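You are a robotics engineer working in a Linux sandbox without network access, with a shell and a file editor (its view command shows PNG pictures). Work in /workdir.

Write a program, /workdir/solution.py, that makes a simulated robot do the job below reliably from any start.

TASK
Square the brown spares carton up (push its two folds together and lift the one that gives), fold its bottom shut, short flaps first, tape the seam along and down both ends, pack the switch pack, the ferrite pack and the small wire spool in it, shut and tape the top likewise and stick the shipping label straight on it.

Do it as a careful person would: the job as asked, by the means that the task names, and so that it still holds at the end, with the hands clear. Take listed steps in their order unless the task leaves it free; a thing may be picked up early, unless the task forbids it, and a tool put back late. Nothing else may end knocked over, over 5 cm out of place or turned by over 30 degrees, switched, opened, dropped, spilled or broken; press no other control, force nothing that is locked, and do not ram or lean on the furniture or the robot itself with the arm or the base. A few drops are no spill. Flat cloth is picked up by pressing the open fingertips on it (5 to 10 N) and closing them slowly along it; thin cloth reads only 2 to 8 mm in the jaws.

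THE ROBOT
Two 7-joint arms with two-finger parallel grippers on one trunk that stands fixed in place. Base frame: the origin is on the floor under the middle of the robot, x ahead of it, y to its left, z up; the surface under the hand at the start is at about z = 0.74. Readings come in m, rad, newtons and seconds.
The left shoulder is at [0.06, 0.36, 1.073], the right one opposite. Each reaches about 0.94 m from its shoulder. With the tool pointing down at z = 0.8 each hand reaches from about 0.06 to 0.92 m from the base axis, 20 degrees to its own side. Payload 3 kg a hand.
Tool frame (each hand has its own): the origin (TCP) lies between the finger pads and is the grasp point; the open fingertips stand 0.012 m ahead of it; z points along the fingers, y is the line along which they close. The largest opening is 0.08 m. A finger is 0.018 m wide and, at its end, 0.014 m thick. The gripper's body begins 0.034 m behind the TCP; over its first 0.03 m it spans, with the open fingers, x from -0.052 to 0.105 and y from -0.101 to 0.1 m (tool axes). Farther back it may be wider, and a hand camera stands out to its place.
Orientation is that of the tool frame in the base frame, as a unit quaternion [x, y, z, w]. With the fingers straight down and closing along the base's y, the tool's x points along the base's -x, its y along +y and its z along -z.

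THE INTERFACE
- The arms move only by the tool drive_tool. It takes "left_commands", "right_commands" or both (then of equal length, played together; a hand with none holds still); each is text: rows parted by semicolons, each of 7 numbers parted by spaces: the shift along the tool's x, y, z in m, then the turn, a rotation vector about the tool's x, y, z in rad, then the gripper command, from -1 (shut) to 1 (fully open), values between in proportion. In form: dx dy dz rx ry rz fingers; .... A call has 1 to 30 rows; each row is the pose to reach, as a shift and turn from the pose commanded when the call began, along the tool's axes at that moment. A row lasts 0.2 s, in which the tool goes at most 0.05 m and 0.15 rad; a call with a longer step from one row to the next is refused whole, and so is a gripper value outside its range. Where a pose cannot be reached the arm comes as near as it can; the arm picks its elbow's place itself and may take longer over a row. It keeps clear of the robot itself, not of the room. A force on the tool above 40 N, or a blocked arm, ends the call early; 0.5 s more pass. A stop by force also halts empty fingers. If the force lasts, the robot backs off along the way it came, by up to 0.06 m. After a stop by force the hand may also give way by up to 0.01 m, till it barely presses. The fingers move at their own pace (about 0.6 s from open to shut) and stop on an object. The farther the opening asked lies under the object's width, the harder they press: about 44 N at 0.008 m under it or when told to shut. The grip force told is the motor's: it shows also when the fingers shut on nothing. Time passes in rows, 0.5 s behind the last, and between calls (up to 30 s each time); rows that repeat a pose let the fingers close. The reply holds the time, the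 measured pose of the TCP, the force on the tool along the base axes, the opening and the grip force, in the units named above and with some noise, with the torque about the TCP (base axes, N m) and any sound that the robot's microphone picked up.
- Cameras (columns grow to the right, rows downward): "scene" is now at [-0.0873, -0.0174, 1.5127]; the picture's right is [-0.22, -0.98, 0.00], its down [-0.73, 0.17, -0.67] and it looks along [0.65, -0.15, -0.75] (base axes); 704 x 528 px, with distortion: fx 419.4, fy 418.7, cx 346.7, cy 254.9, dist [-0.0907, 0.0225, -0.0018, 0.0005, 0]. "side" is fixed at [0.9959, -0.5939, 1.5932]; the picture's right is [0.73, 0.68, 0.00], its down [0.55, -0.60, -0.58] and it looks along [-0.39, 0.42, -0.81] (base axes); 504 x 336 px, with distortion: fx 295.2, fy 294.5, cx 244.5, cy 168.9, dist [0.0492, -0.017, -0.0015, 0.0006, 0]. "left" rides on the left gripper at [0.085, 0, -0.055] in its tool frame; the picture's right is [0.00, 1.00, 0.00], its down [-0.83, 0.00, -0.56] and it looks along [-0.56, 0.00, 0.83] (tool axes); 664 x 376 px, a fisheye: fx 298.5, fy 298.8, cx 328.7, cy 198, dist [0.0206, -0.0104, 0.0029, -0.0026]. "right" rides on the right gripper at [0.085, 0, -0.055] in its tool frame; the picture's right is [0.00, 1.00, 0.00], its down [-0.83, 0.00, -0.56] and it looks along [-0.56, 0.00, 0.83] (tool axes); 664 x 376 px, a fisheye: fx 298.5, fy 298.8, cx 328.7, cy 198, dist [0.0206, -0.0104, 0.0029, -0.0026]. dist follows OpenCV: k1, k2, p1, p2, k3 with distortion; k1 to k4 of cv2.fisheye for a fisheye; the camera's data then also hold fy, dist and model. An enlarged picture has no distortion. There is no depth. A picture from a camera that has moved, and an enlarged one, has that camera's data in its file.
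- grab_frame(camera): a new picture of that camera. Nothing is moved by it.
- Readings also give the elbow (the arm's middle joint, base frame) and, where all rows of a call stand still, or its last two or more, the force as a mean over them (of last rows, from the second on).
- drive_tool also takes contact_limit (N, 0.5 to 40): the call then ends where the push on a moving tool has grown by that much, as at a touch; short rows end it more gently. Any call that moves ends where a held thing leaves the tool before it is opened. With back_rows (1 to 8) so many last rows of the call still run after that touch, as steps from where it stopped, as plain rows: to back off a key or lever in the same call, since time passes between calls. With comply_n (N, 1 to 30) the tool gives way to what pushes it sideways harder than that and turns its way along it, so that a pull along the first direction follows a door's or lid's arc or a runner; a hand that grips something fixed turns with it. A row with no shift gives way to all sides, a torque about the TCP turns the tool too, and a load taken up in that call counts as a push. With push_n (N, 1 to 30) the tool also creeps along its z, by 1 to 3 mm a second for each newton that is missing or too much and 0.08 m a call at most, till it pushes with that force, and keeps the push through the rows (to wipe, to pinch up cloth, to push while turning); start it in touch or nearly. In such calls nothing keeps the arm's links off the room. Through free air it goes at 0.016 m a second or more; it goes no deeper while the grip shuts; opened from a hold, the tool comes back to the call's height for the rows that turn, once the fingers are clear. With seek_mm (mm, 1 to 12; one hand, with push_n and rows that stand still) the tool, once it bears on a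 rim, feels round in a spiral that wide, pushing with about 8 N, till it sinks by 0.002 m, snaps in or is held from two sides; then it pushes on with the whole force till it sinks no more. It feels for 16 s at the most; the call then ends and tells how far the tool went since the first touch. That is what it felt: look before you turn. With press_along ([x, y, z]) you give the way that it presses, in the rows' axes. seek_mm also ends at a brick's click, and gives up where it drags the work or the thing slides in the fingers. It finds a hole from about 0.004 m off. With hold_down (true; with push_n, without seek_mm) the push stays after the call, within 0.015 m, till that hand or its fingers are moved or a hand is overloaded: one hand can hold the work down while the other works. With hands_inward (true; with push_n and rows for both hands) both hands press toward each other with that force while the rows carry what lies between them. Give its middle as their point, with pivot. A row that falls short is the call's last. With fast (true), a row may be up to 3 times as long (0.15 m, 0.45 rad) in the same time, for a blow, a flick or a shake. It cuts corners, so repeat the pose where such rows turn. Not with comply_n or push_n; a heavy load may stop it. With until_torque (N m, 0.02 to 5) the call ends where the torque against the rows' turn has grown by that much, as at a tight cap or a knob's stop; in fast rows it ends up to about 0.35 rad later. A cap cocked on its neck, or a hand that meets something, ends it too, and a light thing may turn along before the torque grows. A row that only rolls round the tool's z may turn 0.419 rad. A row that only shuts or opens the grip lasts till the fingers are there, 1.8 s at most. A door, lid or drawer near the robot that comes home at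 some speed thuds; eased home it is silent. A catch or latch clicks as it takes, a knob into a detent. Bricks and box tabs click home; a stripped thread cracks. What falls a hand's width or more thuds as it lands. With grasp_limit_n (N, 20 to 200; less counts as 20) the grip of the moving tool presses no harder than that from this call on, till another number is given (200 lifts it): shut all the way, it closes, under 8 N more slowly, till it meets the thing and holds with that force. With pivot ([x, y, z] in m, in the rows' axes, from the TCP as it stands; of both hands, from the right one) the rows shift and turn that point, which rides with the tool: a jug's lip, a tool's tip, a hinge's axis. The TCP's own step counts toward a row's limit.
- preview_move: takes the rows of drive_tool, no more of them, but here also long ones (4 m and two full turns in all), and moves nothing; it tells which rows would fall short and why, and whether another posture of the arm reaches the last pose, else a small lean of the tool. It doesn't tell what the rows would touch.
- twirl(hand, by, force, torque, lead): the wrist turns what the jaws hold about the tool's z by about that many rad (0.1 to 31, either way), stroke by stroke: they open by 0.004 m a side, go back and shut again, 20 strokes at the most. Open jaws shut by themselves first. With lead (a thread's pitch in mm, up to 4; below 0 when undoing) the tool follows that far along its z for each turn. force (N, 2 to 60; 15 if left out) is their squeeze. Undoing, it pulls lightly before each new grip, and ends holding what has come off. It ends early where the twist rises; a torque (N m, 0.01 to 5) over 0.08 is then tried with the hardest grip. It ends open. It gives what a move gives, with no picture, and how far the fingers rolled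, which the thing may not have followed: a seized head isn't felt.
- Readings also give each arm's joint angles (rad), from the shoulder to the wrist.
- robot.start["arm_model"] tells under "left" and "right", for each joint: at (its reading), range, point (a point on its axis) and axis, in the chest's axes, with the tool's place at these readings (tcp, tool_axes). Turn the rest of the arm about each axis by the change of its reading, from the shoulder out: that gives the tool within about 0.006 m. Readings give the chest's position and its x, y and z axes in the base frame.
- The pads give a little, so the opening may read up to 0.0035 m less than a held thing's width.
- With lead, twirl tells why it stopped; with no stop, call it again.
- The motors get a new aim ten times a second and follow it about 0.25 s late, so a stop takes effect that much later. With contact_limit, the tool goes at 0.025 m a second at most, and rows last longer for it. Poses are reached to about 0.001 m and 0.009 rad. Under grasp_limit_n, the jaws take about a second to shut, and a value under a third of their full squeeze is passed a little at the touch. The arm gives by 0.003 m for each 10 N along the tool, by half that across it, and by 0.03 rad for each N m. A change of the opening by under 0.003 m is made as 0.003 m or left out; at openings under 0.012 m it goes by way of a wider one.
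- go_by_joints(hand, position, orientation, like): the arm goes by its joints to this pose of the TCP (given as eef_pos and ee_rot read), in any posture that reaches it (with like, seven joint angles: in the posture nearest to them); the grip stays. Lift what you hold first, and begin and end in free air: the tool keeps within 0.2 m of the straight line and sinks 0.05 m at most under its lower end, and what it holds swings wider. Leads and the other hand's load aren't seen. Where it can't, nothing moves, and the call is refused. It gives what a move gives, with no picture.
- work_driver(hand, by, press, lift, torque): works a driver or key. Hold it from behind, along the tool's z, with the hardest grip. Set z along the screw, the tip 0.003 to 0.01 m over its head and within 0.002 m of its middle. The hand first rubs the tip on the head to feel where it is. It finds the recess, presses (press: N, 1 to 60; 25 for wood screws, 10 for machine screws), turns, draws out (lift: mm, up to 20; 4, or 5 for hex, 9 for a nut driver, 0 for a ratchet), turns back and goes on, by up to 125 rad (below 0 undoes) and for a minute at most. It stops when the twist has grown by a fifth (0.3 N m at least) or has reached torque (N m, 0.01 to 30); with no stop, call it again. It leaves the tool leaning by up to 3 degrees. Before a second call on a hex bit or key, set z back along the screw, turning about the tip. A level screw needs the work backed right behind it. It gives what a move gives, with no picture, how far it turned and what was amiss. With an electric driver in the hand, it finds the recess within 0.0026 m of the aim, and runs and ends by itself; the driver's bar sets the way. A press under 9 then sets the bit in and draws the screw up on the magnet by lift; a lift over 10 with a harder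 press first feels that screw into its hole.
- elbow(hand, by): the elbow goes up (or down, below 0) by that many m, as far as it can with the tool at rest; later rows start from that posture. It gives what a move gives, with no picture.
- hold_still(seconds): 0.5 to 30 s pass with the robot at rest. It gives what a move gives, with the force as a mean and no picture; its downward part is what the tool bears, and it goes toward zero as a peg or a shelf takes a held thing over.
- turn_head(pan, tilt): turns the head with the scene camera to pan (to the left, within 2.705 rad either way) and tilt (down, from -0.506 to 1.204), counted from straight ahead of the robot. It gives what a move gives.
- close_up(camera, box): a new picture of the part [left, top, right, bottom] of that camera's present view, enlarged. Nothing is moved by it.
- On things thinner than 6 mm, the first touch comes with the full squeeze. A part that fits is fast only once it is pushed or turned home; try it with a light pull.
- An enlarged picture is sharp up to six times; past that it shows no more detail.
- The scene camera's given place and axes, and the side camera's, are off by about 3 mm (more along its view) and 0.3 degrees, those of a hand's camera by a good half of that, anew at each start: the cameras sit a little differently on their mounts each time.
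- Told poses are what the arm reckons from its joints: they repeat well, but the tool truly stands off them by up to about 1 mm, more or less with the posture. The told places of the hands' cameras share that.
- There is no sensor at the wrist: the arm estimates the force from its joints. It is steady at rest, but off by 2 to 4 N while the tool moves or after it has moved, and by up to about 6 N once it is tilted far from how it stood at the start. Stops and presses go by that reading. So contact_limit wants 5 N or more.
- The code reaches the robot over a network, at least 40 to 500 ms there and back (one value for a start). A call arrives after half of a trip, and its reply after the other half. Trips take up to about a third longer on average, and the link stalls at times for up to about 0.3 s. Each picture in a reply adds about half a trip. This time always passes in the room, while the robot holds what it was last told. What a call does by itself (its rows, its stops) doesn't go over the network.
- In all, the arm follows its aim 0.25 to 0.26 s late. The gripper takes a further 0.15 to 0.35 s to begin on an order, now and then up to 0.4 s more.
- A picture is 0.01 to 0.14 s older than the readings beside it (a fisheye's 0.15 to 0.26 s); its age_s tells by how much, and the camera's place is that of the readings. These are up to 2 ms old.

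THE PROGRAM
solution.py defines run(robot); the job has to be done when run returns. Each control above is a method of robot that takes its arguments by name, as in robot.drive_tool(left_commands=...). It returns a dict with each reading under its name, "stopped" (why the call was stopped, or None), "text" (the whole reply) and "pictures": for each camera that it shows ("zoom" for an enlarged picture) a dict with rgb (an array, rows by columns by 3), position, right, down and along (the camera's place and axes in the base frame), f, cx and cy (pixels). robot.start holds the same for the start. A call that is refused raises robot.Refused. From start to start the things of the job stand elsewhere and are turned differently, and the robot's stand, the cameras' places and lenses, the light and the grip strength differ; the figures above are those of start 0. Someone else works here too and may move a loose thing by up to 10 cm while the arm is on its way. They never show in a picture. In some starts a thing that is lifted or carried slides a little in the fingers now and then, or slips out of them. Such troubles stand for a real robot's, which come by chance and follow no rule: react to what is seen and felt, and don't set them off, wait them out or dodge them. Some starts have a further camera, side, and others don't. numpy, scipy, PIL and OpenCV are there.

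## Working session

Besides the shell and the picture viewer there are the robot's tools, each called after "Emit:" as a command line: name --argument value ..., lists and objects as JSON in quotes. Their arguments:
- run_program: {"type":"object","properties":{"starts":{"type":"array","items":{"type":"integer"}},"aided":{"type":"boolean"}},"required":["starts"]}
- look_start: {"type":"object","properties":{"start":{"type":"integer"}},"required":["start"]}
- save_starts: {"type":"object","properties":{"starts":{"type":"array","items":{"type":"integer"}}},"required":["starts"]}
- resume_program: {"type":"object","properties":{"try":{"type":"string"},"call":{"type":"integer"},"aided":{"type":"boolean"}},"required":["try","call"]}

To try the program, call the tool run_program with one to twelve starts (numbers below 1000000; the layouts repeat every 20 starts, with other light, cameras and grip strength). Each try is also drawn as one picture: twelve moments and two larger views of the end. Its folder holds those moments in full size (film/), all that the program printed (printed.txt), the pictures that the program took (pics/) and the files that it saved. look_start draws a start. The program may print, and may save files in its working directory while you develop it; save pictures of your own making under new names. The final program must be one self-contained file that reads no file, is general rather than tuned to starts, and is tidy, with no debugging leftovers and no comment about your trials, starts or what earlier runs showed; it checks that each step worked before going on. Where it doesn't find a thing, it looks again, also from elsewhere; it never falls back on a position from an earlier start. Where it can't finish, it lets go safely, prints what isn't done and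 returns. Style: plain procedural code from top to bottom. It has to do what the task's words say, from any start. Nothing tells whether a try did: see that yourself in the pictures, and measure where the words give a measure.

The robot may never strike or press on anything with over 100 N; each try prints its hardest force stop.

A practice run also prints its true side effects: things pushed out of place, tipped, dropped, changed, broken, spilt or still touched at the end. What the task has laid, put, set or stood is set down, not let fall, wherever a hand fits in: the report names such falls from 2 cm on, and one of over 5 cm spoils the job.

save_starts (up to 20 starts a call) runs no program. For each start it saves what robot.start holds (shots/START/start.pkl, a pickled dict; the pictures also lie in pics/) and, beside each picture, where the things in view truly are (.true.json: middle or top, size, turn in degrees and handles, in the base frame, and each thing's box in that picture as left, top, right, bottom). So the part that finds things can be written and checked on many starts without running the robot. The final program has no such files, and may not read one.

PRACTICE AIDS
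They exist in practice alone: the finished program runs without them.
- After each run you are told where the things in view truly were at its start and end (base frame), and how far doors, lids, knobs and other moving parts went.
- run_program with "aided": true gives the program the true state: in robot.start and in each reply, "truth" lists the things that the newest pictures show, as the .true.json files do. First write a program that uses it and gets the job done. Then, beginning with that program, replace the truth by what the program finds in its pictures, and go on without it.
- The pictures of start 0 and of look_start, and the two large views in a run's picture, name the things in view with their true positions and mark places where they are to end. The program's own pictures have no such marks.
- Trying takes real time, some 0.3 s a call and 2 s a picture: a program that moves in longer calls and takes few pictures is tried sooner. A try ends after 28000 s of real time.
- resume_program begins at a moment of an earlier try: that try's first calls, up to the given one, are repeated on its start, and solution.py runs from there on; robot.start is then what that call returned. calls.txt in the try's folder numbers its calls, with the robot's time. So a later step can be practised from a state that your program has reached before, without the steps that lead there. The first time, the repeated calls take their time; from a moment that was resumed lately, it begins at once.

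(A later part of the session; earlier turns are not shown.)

```bash
cd /workdir; cat dev/p2_vision.py
```

```text
# ---------------------------------------------------------------- seeing
#
# A thing is a set of slabs (a centre and three half edges each) that follow from its values: x, y, turn, and
# for the carton its shear and flap angles. It is found by laying its outline on the colour edges in pictures.

BROWN, ORANGE, RED = vec(1, 0, -1), vec(0.7, -0.7, 0), vec(0.7, -1.4, 0.7)
BLUE, WHITE = vec(-1, 0, 1), vec(0.4, 0.4, 0.4)


def pixels(picture, points):
    """The columns and rows in which the points show; far outside for points out of view."""
    x, y, z = np.moveaxis((points - picture['position']) @ np.array([picture[k] for k in ('right', 'down', 'along')]).T, -1, 0)
    off = np.hypot(x, y) + 1e-9
    angle, k = np.arctan2(off, z), picture['dist']
    if picture['model'] == 'fisheye':
        scale = angle * np.polyval([*k[::-1], 1], angle ** 2) / off
        x, y, shown = x * scale, y * scale, angle < 1.08
    else:
        x, y, shown = x / z, y / z, angle < 1
        r2 = x * x + y * y
        scale = np.polyval([k[4], k[1], k[0], 1], r2)
        x, y = x * scale + 2 * k[2] * x * y + k[3] * (r2 + 2 * x * x), y * scale + k[2] * (r2 + 2 * y * y) + 2 * k[3] * x * y
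    return np.float32(np.where(shown, [picture['cx'] + picture['f'] * x, picture['cy'] + picture['fy'] * y], -9999))


def picture_of(camera):
    """A new picture, with the logarithm of its colours."""
    picture = call('grab_frame', camera=camera)['pictures'][camera]
    return dict(picture, name=camera, log=np.log(cv2.GaussianBlur(picture['rgb'].astype(np.float32), (0, 0), 0.7) + 8))


def pictures_of(*cameras):
    """New pictures whose colours are NaN where an arm is in the way."""
    pictures = [picture_of(camera) for camera in cameras]
    for picture in pictures:
        for hand in HANDS:
            centres, radii = arm_balls(hand, reading(hand, 'joint angles')[None])[0], BALLS[:, 4]
            if hand == picture['name']:
                (point, axes), half = pose_of(hand), reading(hand, 'width') / 2 + 0.007
                centres, radii = point + [axes @ vec(0, y, z) for y in (-half, half) for z in (0.003, -0.01, -0.023)], 0.012
            sizes = picture['f'] * radii / np.linalg.norm(centres - picture['position'], axis=1)
            for (column, row), size in zip(pixels(picture, centres).T, sizes):
                cv2.circle(picture['log'], (int(column), int(row)), int(size), [np.nan] * 3, -1)
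    return pictures


def tint_at(picture, colour, points):
    """How strongly the picture shows the colour at the points; NaN where it does not show them."""
    return (cv2.remap(picture['log'], *pixels(picture, points), cv2.INTER_LINEAR, borderValue=[np.nan] * 3) * colour).sum(-1)


def block(centre, size, turn=0):
    return [centre, *(rot(Z, turn) * size / 2).T]


def disc(centre, radius, height):
    return [block(centre, vec(2 * radius * 0.99, 2 * radius * 0.2, height), turn) for turn in np.arange(0, 180, 22.5)]


def on_table(slabs, values):
    slabs = np.array(slabs) @ rot(Z, values[2]).T
    slabs[:, 0] += (values[0], values[1], TABLE)
    return slabs


def carton_slabs(shear, upper, lower):
    """The carton about the middle of its walls; upper holds the angles of the near, far, left and right flap."""
    s, c = sincos(shear)
    slabs = []
    for (across, along, out, half), angle in zip([(-0.11 * X, 0.075 * vec(c, s, 0), vec(-s, c, 0), 0.042),
                                                  (0.11 * X, 0.075 * vec(c, s, 0), vec(s, -c, 0), 0.042),
                                                  (0.075 * vec(c, s, 0), 0.11 * X, Y, 0.0455),
                                                  (-0.075 * vec(c, s, 0), 0.11 * X, -Y, 0.0455)], upper):
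        middle = across + SKIN * out
        slabs.append([middle, along, SKIN * out, half * Z])
        for end, (sf, cf) in ((Z, sincos(angle)), (-Z, sincos(lower))):
            tip = (cf * end - sf * out) * FLAP / 2
            slabs.append([middle + half * end + tip, along * 0.985, SKIN * (cf * out + sf * end), tip])
    return np.array(slabs)


def lying_carton(values):
    s, c = sincos(values[3])
    slabs = carton_slabs(values[3], [0] * 4, 0) @ np.array([-Y, Z, -X])
    slabs[:, 0] += (0, -0.075 * c, 0.075 * s + 2 * SKIN)
    return on_table(slabs, values)


def standing_carton(values):
    slabs = carton_slabs(values[3], values[4:], 0 if box['rim'] == HIGH_RIM else 90)
    slabs[:, 0, 2] += box['rim'] - 0.0455
    return on_table(slabs, values)


def edge_marks(slabs):
    """Places along all edges: the slab's number, the edge's axis, and the shares of the slab's four vectors."""
    marks = []
    for number, axis in itertools.product(range(len(slabs)), range(3)):
        count = int(np.linalg.norm(slabs[number, 1 + axis]) / 0.004)
        for share, a, b in itertools.product((2 * np.arange(count) + 1) / max(count, 1) - 1, (-1, 1), (-1, 1)):
            marks.append((number, axis, 1, *np.roll((share, a, b), axis)))
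    marks = np.array(marks)
    return marks[:, 0].astype(int), marks[:, 1].astype(int), marks[:, 2:]


def form_of(shape, parts, **facts):
    """A form in which a thing may lie. Its parts are pairs of slabs and a colour; each shows against the later ones."""
    slabs, colours, ranks = zip(*[(slab, colour, rank) for rank, (part, colour) in enumerate(parts) for slab in part])
    marks = edge_marks(np.array(slabs))
    return dict(facts, shape=shape, marks=marks, colours=np.array(colours)[marks[0]], ranks=np.array(ranks))


def rigid(slabs, colour, **facts):
    return form_of(lambda values: on_table(slabs, values), [(slabs, colour)], **facts)


def pack_forms(colour, length, width, height):
    """A pack flat or on its side, showing by its top alone or as a whole."""
    return [rigid([block((size[2] - deep / 2) * Z, vec(*size[:2], deep))], colour, size=size)
            for size in (vec(length, width, height), vec(length, height, width)) for deep in (0.001, size[2])]


def gun_frame(values, roll, pitch, height):
    """The tape gun's origin and axes: x runs from the handle to the roller, z away from the side plate."""
    axes = rot(Z, values[2]) @ rot(Y, pitch + values[3] * (roll != 0)) @ rot(X, roll)
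    return vec(*values[:2], TABLE + height) - axes @ ROLL, axes


def gun_form(*lie):
    """The gun, rolled about its handle; its values are the place of the tape roll, the turn and a further pitch."""
    def shape(values):
        origin, axes = gun_frame(values, *lie)
        return np.array(red + tape + plate) @ axes.T + np.outer([1, 0, 0, 0], origin)

    red = [block(vec(-0.0875, -0.017, 0), vec(0.131, *size)) for size in ((0.022, 0.024), (0.012, 0.034))] + disc(ROLL, 0.036, 0.049)
    tape = disc(ROLL, 0.054, 0.048) + [block(vec(0.088, -0.054, 0), vec(0.12, 0.002, 0.048), -9.5)]
    plate = [[vec(0.0125, -0.003, -0.028), vec(0.0525, -0.004, 0), 0.031 * Y, 0.001 * Z],
             [vec(0.1, -0.028, -0.028), vec(0.045, -0.026, 0), vec(0.008, 0.015, 0), 0.001 * Z]]
    return form_of(shape, [(red, RED), (tape, BROWN), (plate, 0 * WHITE)], lie=lie)


ROLL, ROLLER = vec(0.037, 0.009, 0), vec(0.1425, -0.051, -0.001)  # in the gun's own axes
LYING, STANDING = (form_of(shape, [(carton_slabs(90, [0] * 4, 0), BROWN)]) for shape in (lying_carton, standing_carton))
FORMS = {'switch pack': pack_forms(WHITE, 0.1, 0.052, 0.034),
         'ferrite pack': pack_forms(BLUE, 0.09, 0.05, 0.032),
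         'small wire spool': [rigid(disc(0.031 * Z, 0.027, 0.002), WHITE, size=vec(0.054, 0.054, 0.032)),
                              rigid(np.array(disc(0.027 * Y, 0.023, 0.028)) @ rot(X, 90).T, RED, size=vec(0.054, 0.032, 0.054))],
         'shipping label': [rigid([block(0.075 * Z, vec(0.1, 0.07, 0.001))], WHITE / 2.5)],
         'stuck label': [rigid([block((LOW_RIM + SKIN) * Z, vec(0.1, 0.07, 0.001))], BLUE)],
         'tape gun': [gun_form(0, 0, 0.029), gun_form(180, -6, 0.032), gun_form(90, -6.8, 0.056), gun_form(-90, -21, 0.054)]}
FLAT_GUN = FORMS['tape gun'][0]


def marked(slabs, marks):
    return np.einsum('ij,ijk->ik', marks[2], slabs[marks[0]])


def rank_seen(form, slabs, eye, points):
    """Which part the line of sight through each point meets first; infinity where it meets none."""
    inverse = np.linalg.inv(slabs[:, 1:])
    origin, ray = (eye - slabs[:, :1]) @ inverse, (points - eye) @ inverse + 1e-12
    a, b = (-1 - origin) / ray, (1 - origin) / ray
    entry = np.minimum(a, b).max(2)
    met = entry < np.maximum(a, b).min(2)
    return np.where(met.any(0), form['ranks'][np.where(met, entry, np.inf).argmin(0)], np.inf)


def outline(form, slabs, eye):
    """The marks that lie on a part's outline as seen from the eye: their numbers, places and outward normals."""
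    marks = form['marks']
    points = marked(slabs, marks)
    normals = np.cross(slabs[marks[0], 1 + marks[1]], points - eye)
    normals /= np.linalg.norm(normals, axis=1, keepdims=True) + 1e-12
    sides = sum((rank_seen(form, slabs, eye, points + step * normals) <= form['ranks'][marks[0]]) * -np.sign(step)
                for step in (-0.005, -0.0008, 0.0008, 0.007))
    chosen = np.flatnonzero((abs(sides) == 2) & form['colours'].any(1))
    return chosen, points[chosen], normals[chosen] * np.sign(sides[chosen, None])


def search(form, pictures, guess, span, turns):
    """The values at which the outline matches best, within span of the guess and at the given turns."""
    step, best = max(0.008, span / 25), (-np.inf, guess)
    shifts = np.array([(x, y, 0) for x, y in itertools.product(np.arange(-span, span + 1e-6, step), repeat=2)])
    for turn in turns:
        values, score = guess + turn * np.eye(len(guess))[2], 0
        for picture in pictures:
            chosen, points, normals = (a[::1 + len(a) // 60] for a in outline(form, form['shape'](values), picture['position']))
            inner, outer = (tint_at(picture, form['colours'][chosen], points + side * 0.8 * step * normals + shifts[:, None])
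                            for side in (-1, 1))
            score = score + np.nan_to_num(np.interp(inner - outer, [-0.1, 0.3, 1.3, 1.7], [-0.1, 0.3, 0.3, 0.1]), nan=0.05).mean(1)
        if score.max() > best[0]:
            best = score.max(), values + np.r_[shifts[score.argmax(), :2], np.zeros(len(guess) - 2)]
    return best[1]


def fit(form, pictures, guess, spread):
    """Refines the values and the cameras' small offsets; also gives the share of the outline that is matched."""
    shape, marks, count = form['shape'], form['marks'], len(guess)
    doubt = np.r_[spread, np.repeat([0.008 if p['name'] == 'scene' else 0.0018 for p in pictures], 3)]
    state_of_fit = np.zeros(len(doubt))
    for span in (0.02, 0.014, 0.009, 0.006, 0.004, 0.004):
        values, offsets = guess + (state_of_fit * doubt)[:count], (state_of_fit * doubt)[count:].reshape(-1, 3)
        slabs, rows, misses, shown = shape(values), [], [], 0
        slopes = np.stack([marked(shape(values + 0.01 * d) - slabs, marks) * 100 for d in np.diag(spread)], 1)
        for number, (picture, offset) in enumerate(zip(pictures, offsets)):
            chosen, points, normals = outline(form, slabs, picture['position'])
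            if not len(chosen):
                continue
            steps, colour = np.linspace(-span, span, 41), form['colours'][chosen, None]
            across = (points + offset)[:, None] + steps[:, None] * normals[:, None]
            width = max(span / 6, 0.003 if picture['name'] == 'scene' else 0.001) * normals[:, None]
            drop = tint_at(picture, colour, across - width) - tint_at(picture, colour, across + width)
            shown += np.isfinite(drop[:, 20]).sum()
            drop = np.nan_to_num(drop)
            peak = (np.minimum(drop, 0.35) + 0.2 * drop - 0.1 * (steps / span) ** 2).argmax(1)
            good = (drop[np.arange(len(peak)), peak] > 0.15) & (abs(peak - 20) < 20)
            row = np.zeros((len(peak), len(doubt)))
            row[:, :count] = np.einsum('ijk,ik->ij', slopes[chosen], normals)
            row[:, count + 3 * number:count + 3 * number + 3] = normals * doubt[count + 3 * number]
            rows.append(row[good])
            misses.append(steps[peak[good]])
        if not rows:
            return guess, 0.0
        rows, misses, change = np.vstack(rows), np.concatenate(misses), 0 * state_of_fit
        for tolerance in span * vec(1, 0.5, 0.3, 0.25, 0.25):
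            weighted = rows.T / (1 + ((misses - rows @ change) / tolerance) ** 2) ** 2 / 0.003 ** 2
            change = np.linalg.solve(weighted @ rows + np.eye(len(doubt)), weighted @ misses - state_of_fit)
        state_of_fit = state_of_fit + change
    return guess + (state_of_fit * doubt)[:count], (abs(misses - rows @ change) < 0.002).sum() / max(shown, 20)


def look_for(choices, spread, cameras, span, turns, enough):
    """Fits each pair of a form and a guess, the likeliest first, and searches around them if none fits well enough."""
    state['pictures'] = pictures = pictures_of(*cameras)
    fits = [(*fit(form, pictures, guess, spread[:len(guess)]), form) for form, guess in choices]
    for form, guess in choices:
        if max(match for _, match, _ in fits) < enough:
            fits.append((*fit(form, pictures, search(form, pictures, guess, span, turns), spread[:len(guess)]), form))
    fits.sort(key=lambda result: result[1] + 0.1 * (result[2] is choices[0][0]))
    trace(pictures, fits)
    return fits[-1]


def face(point):
    ahead = point - vec(-0.1, 0, 1.5)
    call('turn_head', pan=float(np.arctan2(ahead[1], ahead[0])), tilt=float(np.arctan2(-ahead[2], np.hypot(*ahead[:2]))))


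def find(name, choices, span, turns):
    """Looks for a thing from the head, then with the hands out of the way, then also from a hand before and beside it."""
    x, y = choices[0][1][:2]
    hand = 'left' if y > -0.15 else 'right'
    before, beside = (vec(0.42, y, 1.15), lean(-X)), (vec(np.clip(x, 0.4, 0.6), y + 0.08 * SIDE[hand], 1.1), lean(SIDE[hand] * Y))
    for view, least in ((None, 0.8), (None, 0.7), (before, 0.6), (beside, 0.55)):
        if view:
            bring({hand: [view]}, {hand: 1})
        values, match, form = look_for(choices, vec(0.02, 0.02, 10, 8, 8, 8, 8, 8), ['scene', hand] if view else ['scene'], span, turns, 0.88)
        if match > least:
            room[name], lies[name] = values, form
            return
        clear_away(*HANDS)
        face(vec(x, y, TABLE))
    raise RuntimeError('the %s was not found' % name)


def see_near(name, hand):
    """Looks at a thing from the hand over it; gives how far it lies from where it was thought to."""
    choices = [(form, room[name]) for form in sorted(FORMS[name], key=lambda form: form is not lies[name])]
    values, match, form = look_for(choices, vec(0.02, 0.02, 10, 8), [hand], 0.11, range(-45, 46, 9), 0.66)
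    check(match > 0.58, 'the %s is not where it was' % name)
    shift = np.linalg.norm((values - room[name])[:2])
    room[name], lies[name] = values, form
    return shift


def box_values():
    return vec(*box['foot'][:2], bearing(box['axes'][:, 0]), box['shear'], *box['flaps'])


def put_box(values):
    box.update(foot=vec(*values[:2], TABLE), axes=rot(Z, values[2]), shear=values[3])


def see_lying(*shears, from_above=True):
    """Looks at the flat or opened carton; gives how far it lies from where it was thought to."""
    if from_above:
        bring({hand: [lookout(hand, 0, 0.17 * SIDE[hand] - 0.075, 0.26)] for hand in HANDS}, dict.fromkeys(HANDS, 1))
    before = box['foot']
    values, match, _ = look_for([(LYING, np.r_[box_values()[:3], shear]) for shear in shears],
                                vec(0.02, 0.02, 5, max(shears) / 4), HANDS + ('scene',), 0.14, range(-30, 31, 6), 0.75)
    check(match > 0.5, 'the carton was not seen lying')
    put_box(values)
    return np.linalg.norm(box['foot'] - before)


def see_standing(hands=HANDS, doubt=(3, 10, 10, 10, 10), others=(), **expected):
    """Looks down on the standing carton from its sides and from the head; others are further ways its flaps may stand."""
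    box.update(expected)
    if hands:
        bring({hand: [lookout(hand, 0, 0.12 * SIDE[hand], box['rim'] + 0.19)] for hand in hands}, dict.fromkeys(hands, 1))
    choices = [(STANDING, np.r_[box_values()[:4], flaps]) for flaps in (box['flaps'], *others)]
    values, match, _ = look_for(choices, vec(0.02, 0.02, 5, *doubt), (hands or HANDS) + ('scene',), 0.14, range(-30, 31, 10), 0.65)
    check(match > 0.5, 'the carton was not seen standing')
    put_box(values)
    box['flaps'] = values[4:]


def tape_is_whole():
    """Looks in from both ends at the seam and the end walls; all along, the tape shows redder than the card beside it."""
    path = [(u, SKIN) for u in np.arange(-0.1, 0.11, 0.02)] + [(HALF_LENGTH + SKIN, -down) for down in (0.012, 0.028, 0.047)]
    tints = []
    rise(['left'])
    for end in (-1, 1):
        bring({'right': [placed((vec(0.13 * end, -0.03, box['rim'] + 0.07), lean(end * X, 10)))]}, {'right': 1})
        see_standing((), (3, 2, 2, 4, 4), flaps=[90] * 4)
        across = np.outer([-0.04, -0.012, 0.012, 0.04], box['axes'][:, 1] + box['axes'][:, 0] / np.tan(np.radians(box['shear'])))
        points = np.array([on_box(end * u, 0, box['rim'] + z) + across for u, z in path])
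        tints.append(tint_at(state['pictures'][1], ORANGE, points) @ vec(-0.5, 0.5, 0.5, -0.5))
    near, far = tints
    note('tape %s' % ' / '.join(' '.join('%.0f' % (100 * v) for v in row) for row in tints), False)
    return not (np.r_[np.fmax(abs(near[:11]), abs(far[10::-1])), near[11:13], far[11:13]] < 0.03).any()


def see_inside(name):
    """Where along the carton the latest pictures show the thing's colour in it, if they do."""
    colour, level, least = {'switch pack': (BLUE, -0.3, 60), 'ferrite pack': (BLUE, 0.3, 40), 'small wire spool': (RED, 0.3, 4)}[name]
    grid = np.stack(np.meshgrid(np.arange(-0.1, 0.101, 0.004), np.arange(-0.064, 0.065, 0.004), [0.04]), -1)[:, :, 0]
    shown = np.zeros(grid.shape[:2], bool)
    for picture in state['pictures']:
        eye = (picture['position'] - box['foot']) @ box['axes']
        at_rim = grid + (eye - grid) * (LOW_RIM - 0.04) / (eye[2] - 0.04)
        shown |= (tint_at(picture, colour, grid @ box['axes'].T + box['foot']) > level) & (abs(at_rim[..., :2]) < (0.104, 0.07)).all(-1)
    note('inside %s %d' % (name, shown.sum()), False)
    return grid[shown, 0].mean() if shown.sum() >= least else None


def see_handle():
    """The depth of the gun's handle in the jaws and its tilt, from how wide it shows in the hand's camera."""
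    picture, (point, axes) = picture_of('right'), pose_of('right')
    eye = (picture['position'] - point) @ axes
    middles, steps = np.array([(x, 0, -0.022) for x in np.arange(0.01, 0.07, 0.002)]), np.arange(0, 0.05, 0.0001)[:, None]
    lit = tint_at(picture, WHITE / 1.2, middles[:, None] @ axes.T + point)[:, 0] > np.log(28)
    if lit.sum() < 22:  # the handle has swung against the camera and darkens its picture
        return -0.008, 13.5
    spans = sum(np.cumprod(tint_at(picture, RED, (middles[:, None] + steps * way) @ axes.T + point) > 0.2, 1).sum(1) * 0.0001
                for way in (Y, -Y))
    shown = np.flatnonzero(lit * np.cumprod(spans[::-1] > 0.008)[::-1])[2:]
    check(len(shown) > 7, 'the tape gun does not show in the jaws')
    slope, depth = np.polyfit(*(eye + (middles[shown] - eye) * 0.022 / spans[shown, None]).T[::2], 1)
    return depth + 0.0125, -np.degrees(np.arctan(slope))
```

```bash
cd /workdir; sed -n 1,430p dev/p3_job.py
```

```text
# ---------------------------------------------------------------- setting the carton up

HAND_POINTS = np.array([(x, y, z) for x in (-0.02, 0.02) for y in np.linspace(-0.1, 0.1, 11) for z in (-0.034, -0.1)]
                       + [(0.105, 0, -0.055), (-0.052, 0, -0.05), (0.05, 0, -0.14), (-0.05, 0, -0.14)])


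def fingertip_at(point, normal, axes, half_span=0.0):
    """The pose in which the nearest edge of the fingertips touches a surface at the point."""
    into = axes.T @ -normal
    return point - axes @ vec(0.008 * np.tanh(4 * into[0]), half_span * np.tanh(4 * into[1]), 0.012), axes


def on_flap(out, angle, radius, along=0.0):
    """A point on the outer face of an upper flap (0 degrees: upright, 90: shut) and the face's normal."""
    s, c = sincos(angle)
    if abs(out[0]) > 0.5:
        hinge = (box['rim'] - 0.004) * Z + out * HALF_LENGTH + along * Y
    else:
        hinge = box['rim'] * Z + out * HALF_WIDTH + along * X
    normal = c * out + s * Z
    return hinge + radius * (c * Z - s * out) + SKIN * normal, normal


def together(pose_for, *values):
    return {hand: [pose_for(hand, *np.atleast_1d(v)) for v in values] for hand in HANDS}


def joined(*goals):
    return {hand: sum((way[hand] for way in goals), []) for hand in goals[0]}


def survey():
    """Finds the carton and the tape gun, and picks a place for the work within the carton's own patch of table."""
    box.update(foot=vec(0.57, -0.15, TABLE), axes=np.eye(3), rim=HIGH_RIM, top=0.02, flaps=[0] * 4, goods={})
    room['back'] = 0.75
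    find('carton', [(LYING, vec(0.57, -0.15, 0, 2))], 0.32, range(-36, 37, 6))
    put_box(room['carton'])
    x, y = box['foot'][:2]
    near = np.clip(0.54, x - 0.038, x + 0.035)
    turn = np.interp(near, [0.485, 0.53, 0.57, 0.6], [24, 21, 12, 3])
    room.update(back=x + 0.275, start=box['foot'], station=dict(foot=vec(near - 0.012, max(y - 0.07, -0.27), TABLE), axes=rot(Z, turn)))
    find('tape gun', [(FLAT_GUN, vec(x + 0.08, y - 0.37, 0, 0))], 0.22, range(-48, 49, 8))


def crowding(pose):
    """How many points of the hand in that pose would meet the standing carton or the label feeder."""
    points = pose[0] + HAND_POINTS @ pose[1].T
    wide = 0.148 if min(box['flaps'][2:]) < -20 else 0.095
    met = (abs((points - box['foot']) @ box['axes']) < (0.125, wide, box['top'])).all(1)
    if 'shipping label' in room:
        x, y, turn = room['shipping label']
        met |= (abs((points - vec(x, y, TABLE)) @ rot(Z, turn) - 0.01 * X) < (0.07, 0.07, 0.082)).all(1)
    return met.sum()


def slide(hand, pose, opening, by):
    """Draws a thing over the table, with the fingertips on its top in that pose."""
    bring({hand: [up(back(pose, 0.07), 0.02), pose, shifted(pose, by)]}, {hand: opening})
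    move(hand, up(pose, 0.014), step=0.02)
    move(hand, up(pose, -0.012), step=0.0015, contact_limit=5)
    move(hand, shifted(aim(hand), by), step=0.006, push_n=8, press_along=downward(hand))
    move(hand, up(aim(hand), 0.02), up(back(aim(hand), 0.06), 0.06))


def draw_clear(name, hand, height, by):
    """Slides a thing of that height, with the hand leaning so that it has room."""
    def way(degrees, direction):
        out = box['axes'] @ rot(Z, direction) @ X
        pose = fingertip_at(vec(*room[name][:2], TABLE + height), Z, lean(-out, degrees, out))
        return {hand: [pose, shifted(pose, by), up(back(pose, 0.07), 0.02)]}

    counts = {choice: sum(map(crowding, way(*choice)[hand])) for choice in itertools.product((15, 35, 55), range(0, 360, 45))}
    slide(hand, way(*easiest(way, [choice for choice in counts if counts[choice] == min(counts.values())]))[hand][0], -0.6, by)
    room[name] = np.r_[room[name][:2] + by[:2], room[name][2:]]


def make_room():
    """Draws the flat carton to its own patch of table, with room for a hand toward the tape gun and the right shoulder."""
    roll, across, place = vec(*room['tape gun'][:2], TABLE), box['axes'][:, 1], room['start']
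    if place[0] < 0.5 and place[1] < -0.12:
        place = vec(0.53, *place[1:])
    by = place + across * max(0, 0.366 + (roll - place) @ across) - box['foot']
    if np.linalg.norm(by) > 0.03 or by @ across > 0.01:
        hand = 'left' if box['foot'][1] > -0.08 else 'right'
        clear_away(OTHER[hand])
        slide(hand, placed(fingertip_at(vec(0, -0.075, 0.0105), Z, lean(SIDE[hand] * Y))), 0.2, by)
        see_lying(2)


def push_folds():
    """Pushes the flat carton's two folds together and lifts the right one, which gives."""
    def edge(hand, y, z, degrees):
        axes = lean(SIDE[hand] * Y, degrees)
        return placed((vec(along, y, z) - axes @ vec(-0.0088, 0, 0.012), axes))

    def beside(hand, height):
        return edge(hand, 0.121, 0.004 + height, 6) if hand == 'left' else edge(hand, -0.271, 0.008 + height, 4)

    def at(hand, angle):
        s, c = sincos(angle)
        if hand == 'left':
            return edge(hand, 0.101 + np.interp(angle, [12, 40], [0, 0.007]) + max(0, 0.034 - 0.068 * c / max(s, 0.1)), 0.004, 6)
        return edge(hand, -0.101 - 0.15 * c - np.interp(angle, [12, 40], [0, 0.006]), 0.003 + 0.15 * s, 4)

    along = 0
    bring(joined(together(beside, 0.06, 0), together(at, 2, 45, 93)), {'left': -1, 'right': -1})
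    check(see_lying(2, from_above=False) < 0.012, 'the carton has been moved')
    for along in (0, 0.03, -0.03):
        go(together(beside, 0.06), step=0.02)
        if not go(together(beside, 0), step=0.0025, contact_limit=10)['stopped']:
            break
        go({hand: [up(aim(hand), 0.02)] for hand in HANDS})
    else:
        raise RuntimeError('the fingers have no room beside the folds')
    go(together(at, 2), step=0.004)
    box['top'] = 0.15
    play(together(at, *np.arange(3, 31, 1.5), *range(33, 94, 3), *range(88, 54, -5)))
    move('right', shifted(aim('right'), box['axes'] @ vec(0, -0.05, 0)), step=0.02)
    go({'left': [up(aim('left'), 0.2)], 'right': [up(aim('right'), 0.15)]})
    see_lying(36, 2)
    check(box['shear'] > 20, 'the carton has not opened')


def flap_pinch(hand, outward, shear, leaning):
    """The pose that holds the hand's own long flap, spread by outward, of the carton standing at that shear."""
    side = SIDE[hand]
    (s, c), (ss, cs) = sincos(outward), sincos(shear)
    point = vec(side * (HALF_WIDTH * cs - 0.085), side * (HALF_WIDTH * ss + 0.058 * s), HIGH_RIM + 0.058 * c)
    return placed((point, rot(X, -side * outward) @ lean(-side * X, leaning)))


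def stand_up():
    """Takes the opened carton by a long bottom flap and stands it on its top flaps at the place for the work."""
    shear, axes, found = box['shear'], box['axes'], dict(box)
    s, c = sincos(shear)

    def way(leaning):
        if lies['carton'] is STANDING:
            taking = [up(flap_pinch('left', 0, shear, leaning), height) for height in (0.1, 0.05, 0, 0.02, 0.04)]
        else:
            pinch = on_box(-0.0455 - 0.057, 0.085 - 0.15 * c, 0.005 + 0.15 * s)
            pitched = [axes @ rot(Y, pitch - 90) @ lean(Y, leaning) for pitch in (45, 35, 60)]
            taking = [(pinch + axes @ vec(-0.05, 0.03, 0.10), pitched[0]), (pinch + axes @ vec(-0.05, 0, 0.005), pitched[1]),
                      (pinch, pitched[1]), (pinch + vec(0.02, 0, 0.08), pitched[1]),
                      (pinch + vec(0.07, 0.03, 0.20), rot(Z, -30) @ pitched[2])]
        box.update(room['station'])
        standing = flap_pinch('left', 0, shear, leaning)
        box.update(found)
        return {'left': taking + [up(standing, 0.065), standing]}

    clear_away('right')
    *taking, standing = way(*easiest(way, [(0,), (15,), (30,)]))['left']
    bring({'left': taking + [standing]}, {'left': 0.5})
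    move('left', taking[1])
    move('left', taking[2], step=0.02)
    take_hold('left', 'carton', 0.0015, 0.007)
    box['top'] = HIGH_RIM + FLAP
    move('left', taking[3], step=0.012)
    note('lifted')
    move('left', *taking[4:], step=0.03)
    move('left', up(standing, 0.012), step=0.02)
    note('hanging')
    move('left', up(standing, -0.015), contact_limit=5)
    release('left', 0.3)
    move('left', up(standing, 0.07), step=0.02)
    box.update(room['station'], shear=min(shear + 5, 90))
    note('standing')


def square_up():
    """Holds both long flaps and bends the carton past square, so that it springs back square."""
    shear = box['shear']

    def parts(*leanings):
        def at(hand, outward, angle, away=0.0, lift=0.0):
            return up(back(flap_pinch(hand, outward, angle, leanings[hand == 'right']), away), lift)

        spread = max(0, -np.mean(box['flaps'][2:]))
        return (together(at, (25, shear, 0, 0.065), (spread, shear, 0, 0.065), (spread, shear)),
                together(at, *[(max(a, spread), shear + 0.4 * a) for a in (10, 20, 30, 40)],
                         *[(40, t) for t in np.linspace(shear + 30, 137, 7)]),
                together(at, *[(40, t) for t in range(130, 89, -10)], (30, 90), (20, 90)),
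                together(at, (20, 90, 0.05), (20, 90, 0.05, 0.05)))

    coming, bending, easing, leaving = parts(*easiest(lambda *c: joined(*parts(*c)), [(30, 15), (15, 15), (15, 30), (0, 30), (30, 0)]))
    bring(joined(coming, bending, easing, leaving), {'left': 0.4, 'right': 0.4})
    go(coming, step=0.02)
    set_grips({'left': -1, 'right': -1})
    check(min(reading(hand, 'width') for hand in HANDS) > 0.0015, 'a long flap was missed')
    note('pinched')
    go(bending, step=0.012)
    note('bent')
    go(easing, step=0.012)
    set_grips({'left': -0.3, 'right': -0.3})
    go(leaving, slack=0.1)
    see_standing(doubt=(8, 5, 5, 10, 10), shear=90, flaps=[0, 0, -20, -20])
    check(abs(box['shear'] - 90) < 7, 'the carton is not square')


def set_up():
    if state['try']:
        guess = box_values()[:3]
        find('carton', [(LYING, np.r_[guess, shear]) for shear in (2, 36)]
             + [(STANDING, np.r_[guess, shear, [0] * 4]) for shear in (42, 90)], 0.24, range(-90, 91, 10))
        put_box(room['carton'])
    if lies['carton'] is LYING:
        see_lying(box['shear'])
        if box['shear'] < 20:
            make_room()
            push_folds()
        stand_up()
    else:
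        see_standing(doubt=(10, 5, 5, 15, 15), flaps=room['carton'][4:])
        off = np.linalg.norm(box['foot'] - room['station']['foot']) + np.linalg.norm(box['axes'] - room['station']['axes']) / 5
        if off > 0.06:
            stand_up()
    see_standing(doubt=(10, 5, 5, 8, 8))
    square_up()


# ---------------------------------------------------------------- folding the flaps

def spread_long_flaps():
    """Bends both long flaps outward, so that the hands get at the short flaps and into the carton."""
    def at(hand, angle, lift=0.0):
        out = SIDE[hand] * Y
        point, normal = on_flap(out, -angle, 0.056)
        return up(placed(fingertip_at(point - 2 * SKIN * normal, -normal, lean(out, np.interp(angle, [0, 90], [22, 10])))), lift)

    if max(box['flaps'][2:]) > -40:
        bring(together(at, (-15, 0.08), -15, 45, 105, (55, 0.12)), {'left': -1, 'right': -1})
        go(together(at, -15), step=0.02)
        play(together(at, *range(-10, 106, 5), 105))
        go(together(at, 80, 55, (55, 0.12)), step=0.02)
        see_standing(flaps=[*box['flaps'][:2], -54, -54])
        check(max(box['flaps'][2:]) < -40, 'the long flaps do not stay spread')


def crease_short_flaps():
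    """Pushes both short flaps shut at once, so that the carton stays put; they spring half way back."""
    def at(hand, angle, lift=0.0):
        side = SIDE[hand]
        point, normal = on_flap(-side * X, angle, np.interp(angle, [0, 80], [0.062, 0.052]))
        return up(placed(fingertip_at(point, normal, lean(side * unit(vec(-1, 1, 0)), 35 if side > 0 else 8), 0.012)), lift)

    if min(box['flaps'][:2]) < 38:
        bring(together(at, (-15, 0.06), -15, 45, 90, (35, 0.06)), {'left': -1, 'right': -1})
        go(together(at, -15), step=0.02)
        play(together(at, *range(-10, 91, 5), 90))
        go(together(at, 75, 55, 35), step=0.015)
        go(together(at, (35, 0.06)))
        see_standing(flaps=[48, 48, *box['flaps'][2:]])
        check(min(box['flaps'][:2]) > 38, 'the short flaps are not creased')


def holder(u, v, height, yaw=0):
    """The left hand's pose with its open fingertips on the shut flaps."""
    return placed(fingertip_at(vec(u, v, box['rim'] + SKIN + height), Z, rot(Z, yaw) @ lean(Y, 45)))


def fold_long_flaps():
    """Folds the long flaps over the short ones; the left hand ends holding both of them down."""
    def at(hand, angle, out=0.0, lift=0.0):
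        side = SIDE[hand]
        radius = np.interp(angle, [-50, 45, 90], [0.066, 0.056, 0.03 if side > 0 else 0.04])
        pose = fingertip_at(*on_flap(side * Y, angle, radius, -0.04 * side), lean(side * Y, 45 if side > 0 else 35))
        return placed(shifted(pose, vec(0, side * out, lift)))

    def astride(angle, lift=0.0):
        point = on_flap(Y, angle, np.interp(angle, [50, 90], [0.066, 0.0605]))[0]
        return holder(-0.045, point[1] - 0.016, point[2] - box['rim'] - SKIN + lift, 20)

    def on_short_flaps(height):
        axes = lean(-Y, 21, -X)
        return placed((vec(0.068, -0.042, box['rim'] - 0.002 + height) - axes @ vec(0, -0.03, 0.012), axes))

    left, right = np.array(box['flaps'][2:]) - 12
    holding = [on_short_flaps(height) for height in (0.08, 0, 0, 0, 0.09) if max(left, right) < 0]
    around = [placed((vec(0.04, -0.17, box['rim'] + 0.12), lean(-Y, 35))), at('right', right, 0.03, 0.02), at('right', right, 0.015)]
    bring({'left': [at('left', left, 0.05, 0.09), at('left', left), at('left', 20)] + [at('left', 85)] * 5 + [astride(90), holder(-0.04, 0.06, 0)],
           'right': holding + around[:2] + [at('right', 85)] * 2 + around[:1]}, {'left': 1, 'right': 0.5})
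    if holding:
        move('right', on_short_flaps(0.02), step=0.015)
        move('right', on_short_flaps(-0.002), step=0.01)
        note('short flaps held')
    move('left', at('left', left, 0.03, 0.01), at('left', left, 0.015), step=0.025)
    play({'left': [at('left', angle) for angle in np.linspace(left, 85, 30)]})
    bear_down('left', 6)
    note('left flap')
    if holding:
        move('right', holding[-1])
    move('right', *around, grip=0.6, step=0.03)
    play({'right': [at('right', angle) for angle in np.linspace(right, 85, 30)]})
    bear_down('right', 10)
    note('right flap')
    move('left', *[at('left', angle) for angle in (75, 60, 45)], at('left', 40, 0, 0.01), astride(45, 0.01), step=0.015)
    play({'left': [astride(angle) for angle in np.linspace(45, 88, 16)]})
    bear_down('left', 9)
    move('right', up(aim('right'), 0.01), shifted(aim('right'), box['axes'] @ vec(0, -0.05, 0.10)))
    note('taken over')
    see_standing(('right',), (3, 2, 2, 4, 4), [[88, 88, 88, 55]], flaps=[88] * 4)
    check(min(box['flaps']) > 80, 'the long flaps are not held shut')
    box['top'] = box['rim'] + 0.01


# ---------------------------------------------------------------- the tape gun

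END = HALF_LENGTH + SKIN + 0.012  # the roller's axis when it touches an end wall


def gun_grasp(depth, tilt):
    """The right hand's pose in the gun's axes: on the handle, as close to the gun's weight as there is room."""
    axes = tool(-Z, Y) @ rot(Y, -tilt)
    return vec(-0.033, -0.017, 0) - depth * axes[:, 2], axes


def with_gun(origin, axes):
    point, hand_axes = state['gun grasp']
    return origin + axes @ point, axes @ hand_axes


def gun_flat(place):
    return with_gun(*gun_frame(room[place], *FLAT_GUN['lie']))


def handle_end(place, form):
    """The pose that holds the end of the handle from above, with the camera away from the roll."""
    origin, axes = gun_frame(room[place], *form['lie'])
    return vec(*(origin + axes @ vec(-0.133, -0.017, 0))[:2], TABLE + 0.016), lean(rot(Z, room[place][2]) @ -X)


def gun_at(u, height, tilt, v=0.0):
    """The hand's pose with the roller at that height over the rim; the handle leans toward the robot by tilt."""
    s, c = sincos(tilt)
    axes = np.stack([s * X - c * Z, c * X + s * Z, -Y], 1)
    return placed(with_gun(vec(u, v, box['rim'] + height) - axes @ ROLLER, axes))


def hover(name, hand, grasp):
    """Looks at a thing from above and again from close by, following it if it has been moved meanwhile."""
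    for _ in range(3):
        see_near(name, hand)
        move(hand, up(grasp(), 0.065))
        if see_near(name, hand) < 0.008:
            return
        move(hand, up(grasp(), 0.12))
    raise RuntimeError('the %s does not lie still' % name)


def take_gun(grasp, onward, name, newtons):
    """Takes the gun as it lies, in a posture that suits the way that follows."""
    form = lies['tape gun']
    bring({'right': [up(grasp(), 0.12), grasp()] + onward}, {'right': 0.4})
    hover('tape gun', 'right', grasp)
    check(lies['tape gun'] is form, 'the tape gun lies another way')
    room.setdefault('gun home', room['tape gun'])
    move('right', up(grasp(), 0.04), step=0.02)
    come_to('right', grasp())
    width = 0.034 if form['lie'][0] % 180 else 0.022
    take_hold('right', name, width - 0.004, width + 0.003, newtons)
    move('right', up(grasp(), 0.03), step=0.01)


def see_gun_in_hand():
    depth, tilt = see_handle()
    state['gun grasp'] = gun_grasp(depth, tilt)
    note('handle %.1f %.4f grip %.0f' % (-np.degrees(np.arcsin(-state['gun grasp'][1][0, 2])), state['gun grasp'][0][2], reading('right', 'grip_force')), False)
    return depth


def roller_place():
    """Where the roller is along the seam, and how high over the rim."""
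    (point, axes), (grasp, grasp_axes) = aim('right'), state['gun grasp']
    u, _, height = (point + axes @ grasp_axes.T @ (ROLLER - grasp) - box['foot']) @ box['axes']
    return u, height - box['rim']


def put_gun_back():
    """Draws the gun clear of the carton and lays it where it was first taken."""
    if abs(aim('right')[1][2, 2]) < 0.7:
        u, height = roller_place()
        if height < 0.05:
            out = shifted(aim('right'), box['axes'][:, 0] * np.sign(u) * max(0, END + 0.012 - abs(u)) * (height < 0.005))
            move('right', out, up(out, 0.05 - height), step=0.015, slack=0.1)
        move('right', gun_at(0.55 - box['foot'][0], box['top'] - box['rim'] + 0.06, 0, -0.12), step=0.04, slack=0.1)
    home = gun_flat('gun home')
    move('right', up(home, 0.2), up(home, 0.12), step=0.04)
    move('right', up(home, 0.02), step=0.012)
    move('right', up(home, -0.001), contact_limit=8)
    release('right', 0.1)
    move('right', up(home, 0.12))
    room['tape gun'], lies['tape gun'] = room['gun home'], FLAT_GUN
    see_near('tape gun', 'right')
    check(gun_is_home(), 'the tape gun does not lie as it lay')
    del room['gun home']


def gun_is_home():
    off = room['tape gun'] - room['gun home']
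    return lies['tape gun'] is FLAT_GUN and np.linalg.norm(off[:2]) < 0.025 and abs(wrap(off[2])) < 12


def swinging(start, goal, long_way):
    """Level poses from the start to the goal that turn about the vertical, the short or the long way round."""
    angle = wrap(bearing(goal[1][:, 1]) - bearing(start[1][:, 1]))
    angle -= 360 * np.sign(angle) * long_way
    return [(start[0] + (goal[0] - start[0]) * min(1, 2 * share), rot(Z, angle * share) @ start[1]) for share in np.linspace(0, 1, 7)]


def carry_gun_home():
    def way(long_way):
        return {'right': [gun_flat('tape gun')] + swinging(*(up(gun_flat(place), box['top'] + 0.04) for place in ('tape gun', 'gun home')), long_way)}

    onward = way(*easiest(way, [(0,), (1,)]))['right'][1:]
    take_gun(lambda: gun_flat('tape gun'), onward, 'tape gun', 200)
    move('right', *onward, step=0.03)
    put_gun_back()


def turn_gun_over():
    """Lifts the gun by the end of its handle, so that it swings down between the jaws, and lays it down the other way."""
    form, heading = lies['tape gun'], rot(Z, room['gun home'][2]) @ X
    roll = 0.42 * form['lie'][0] * (form['lie'][0] != 180)
    end = handle_end('gun home', FLAT_GUN)[0] + (0.035 if roll else 0.014) * Z

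    def laying(angle, tilt, lift=0.0):
        s, c = sincos(angle)
        return end + 0.33 * (1 - s) * heading + (0.29 * c + (s - 1) * (end[2] - TABLE) + lift) * Z, lean(heading, tilt, -heading)
```

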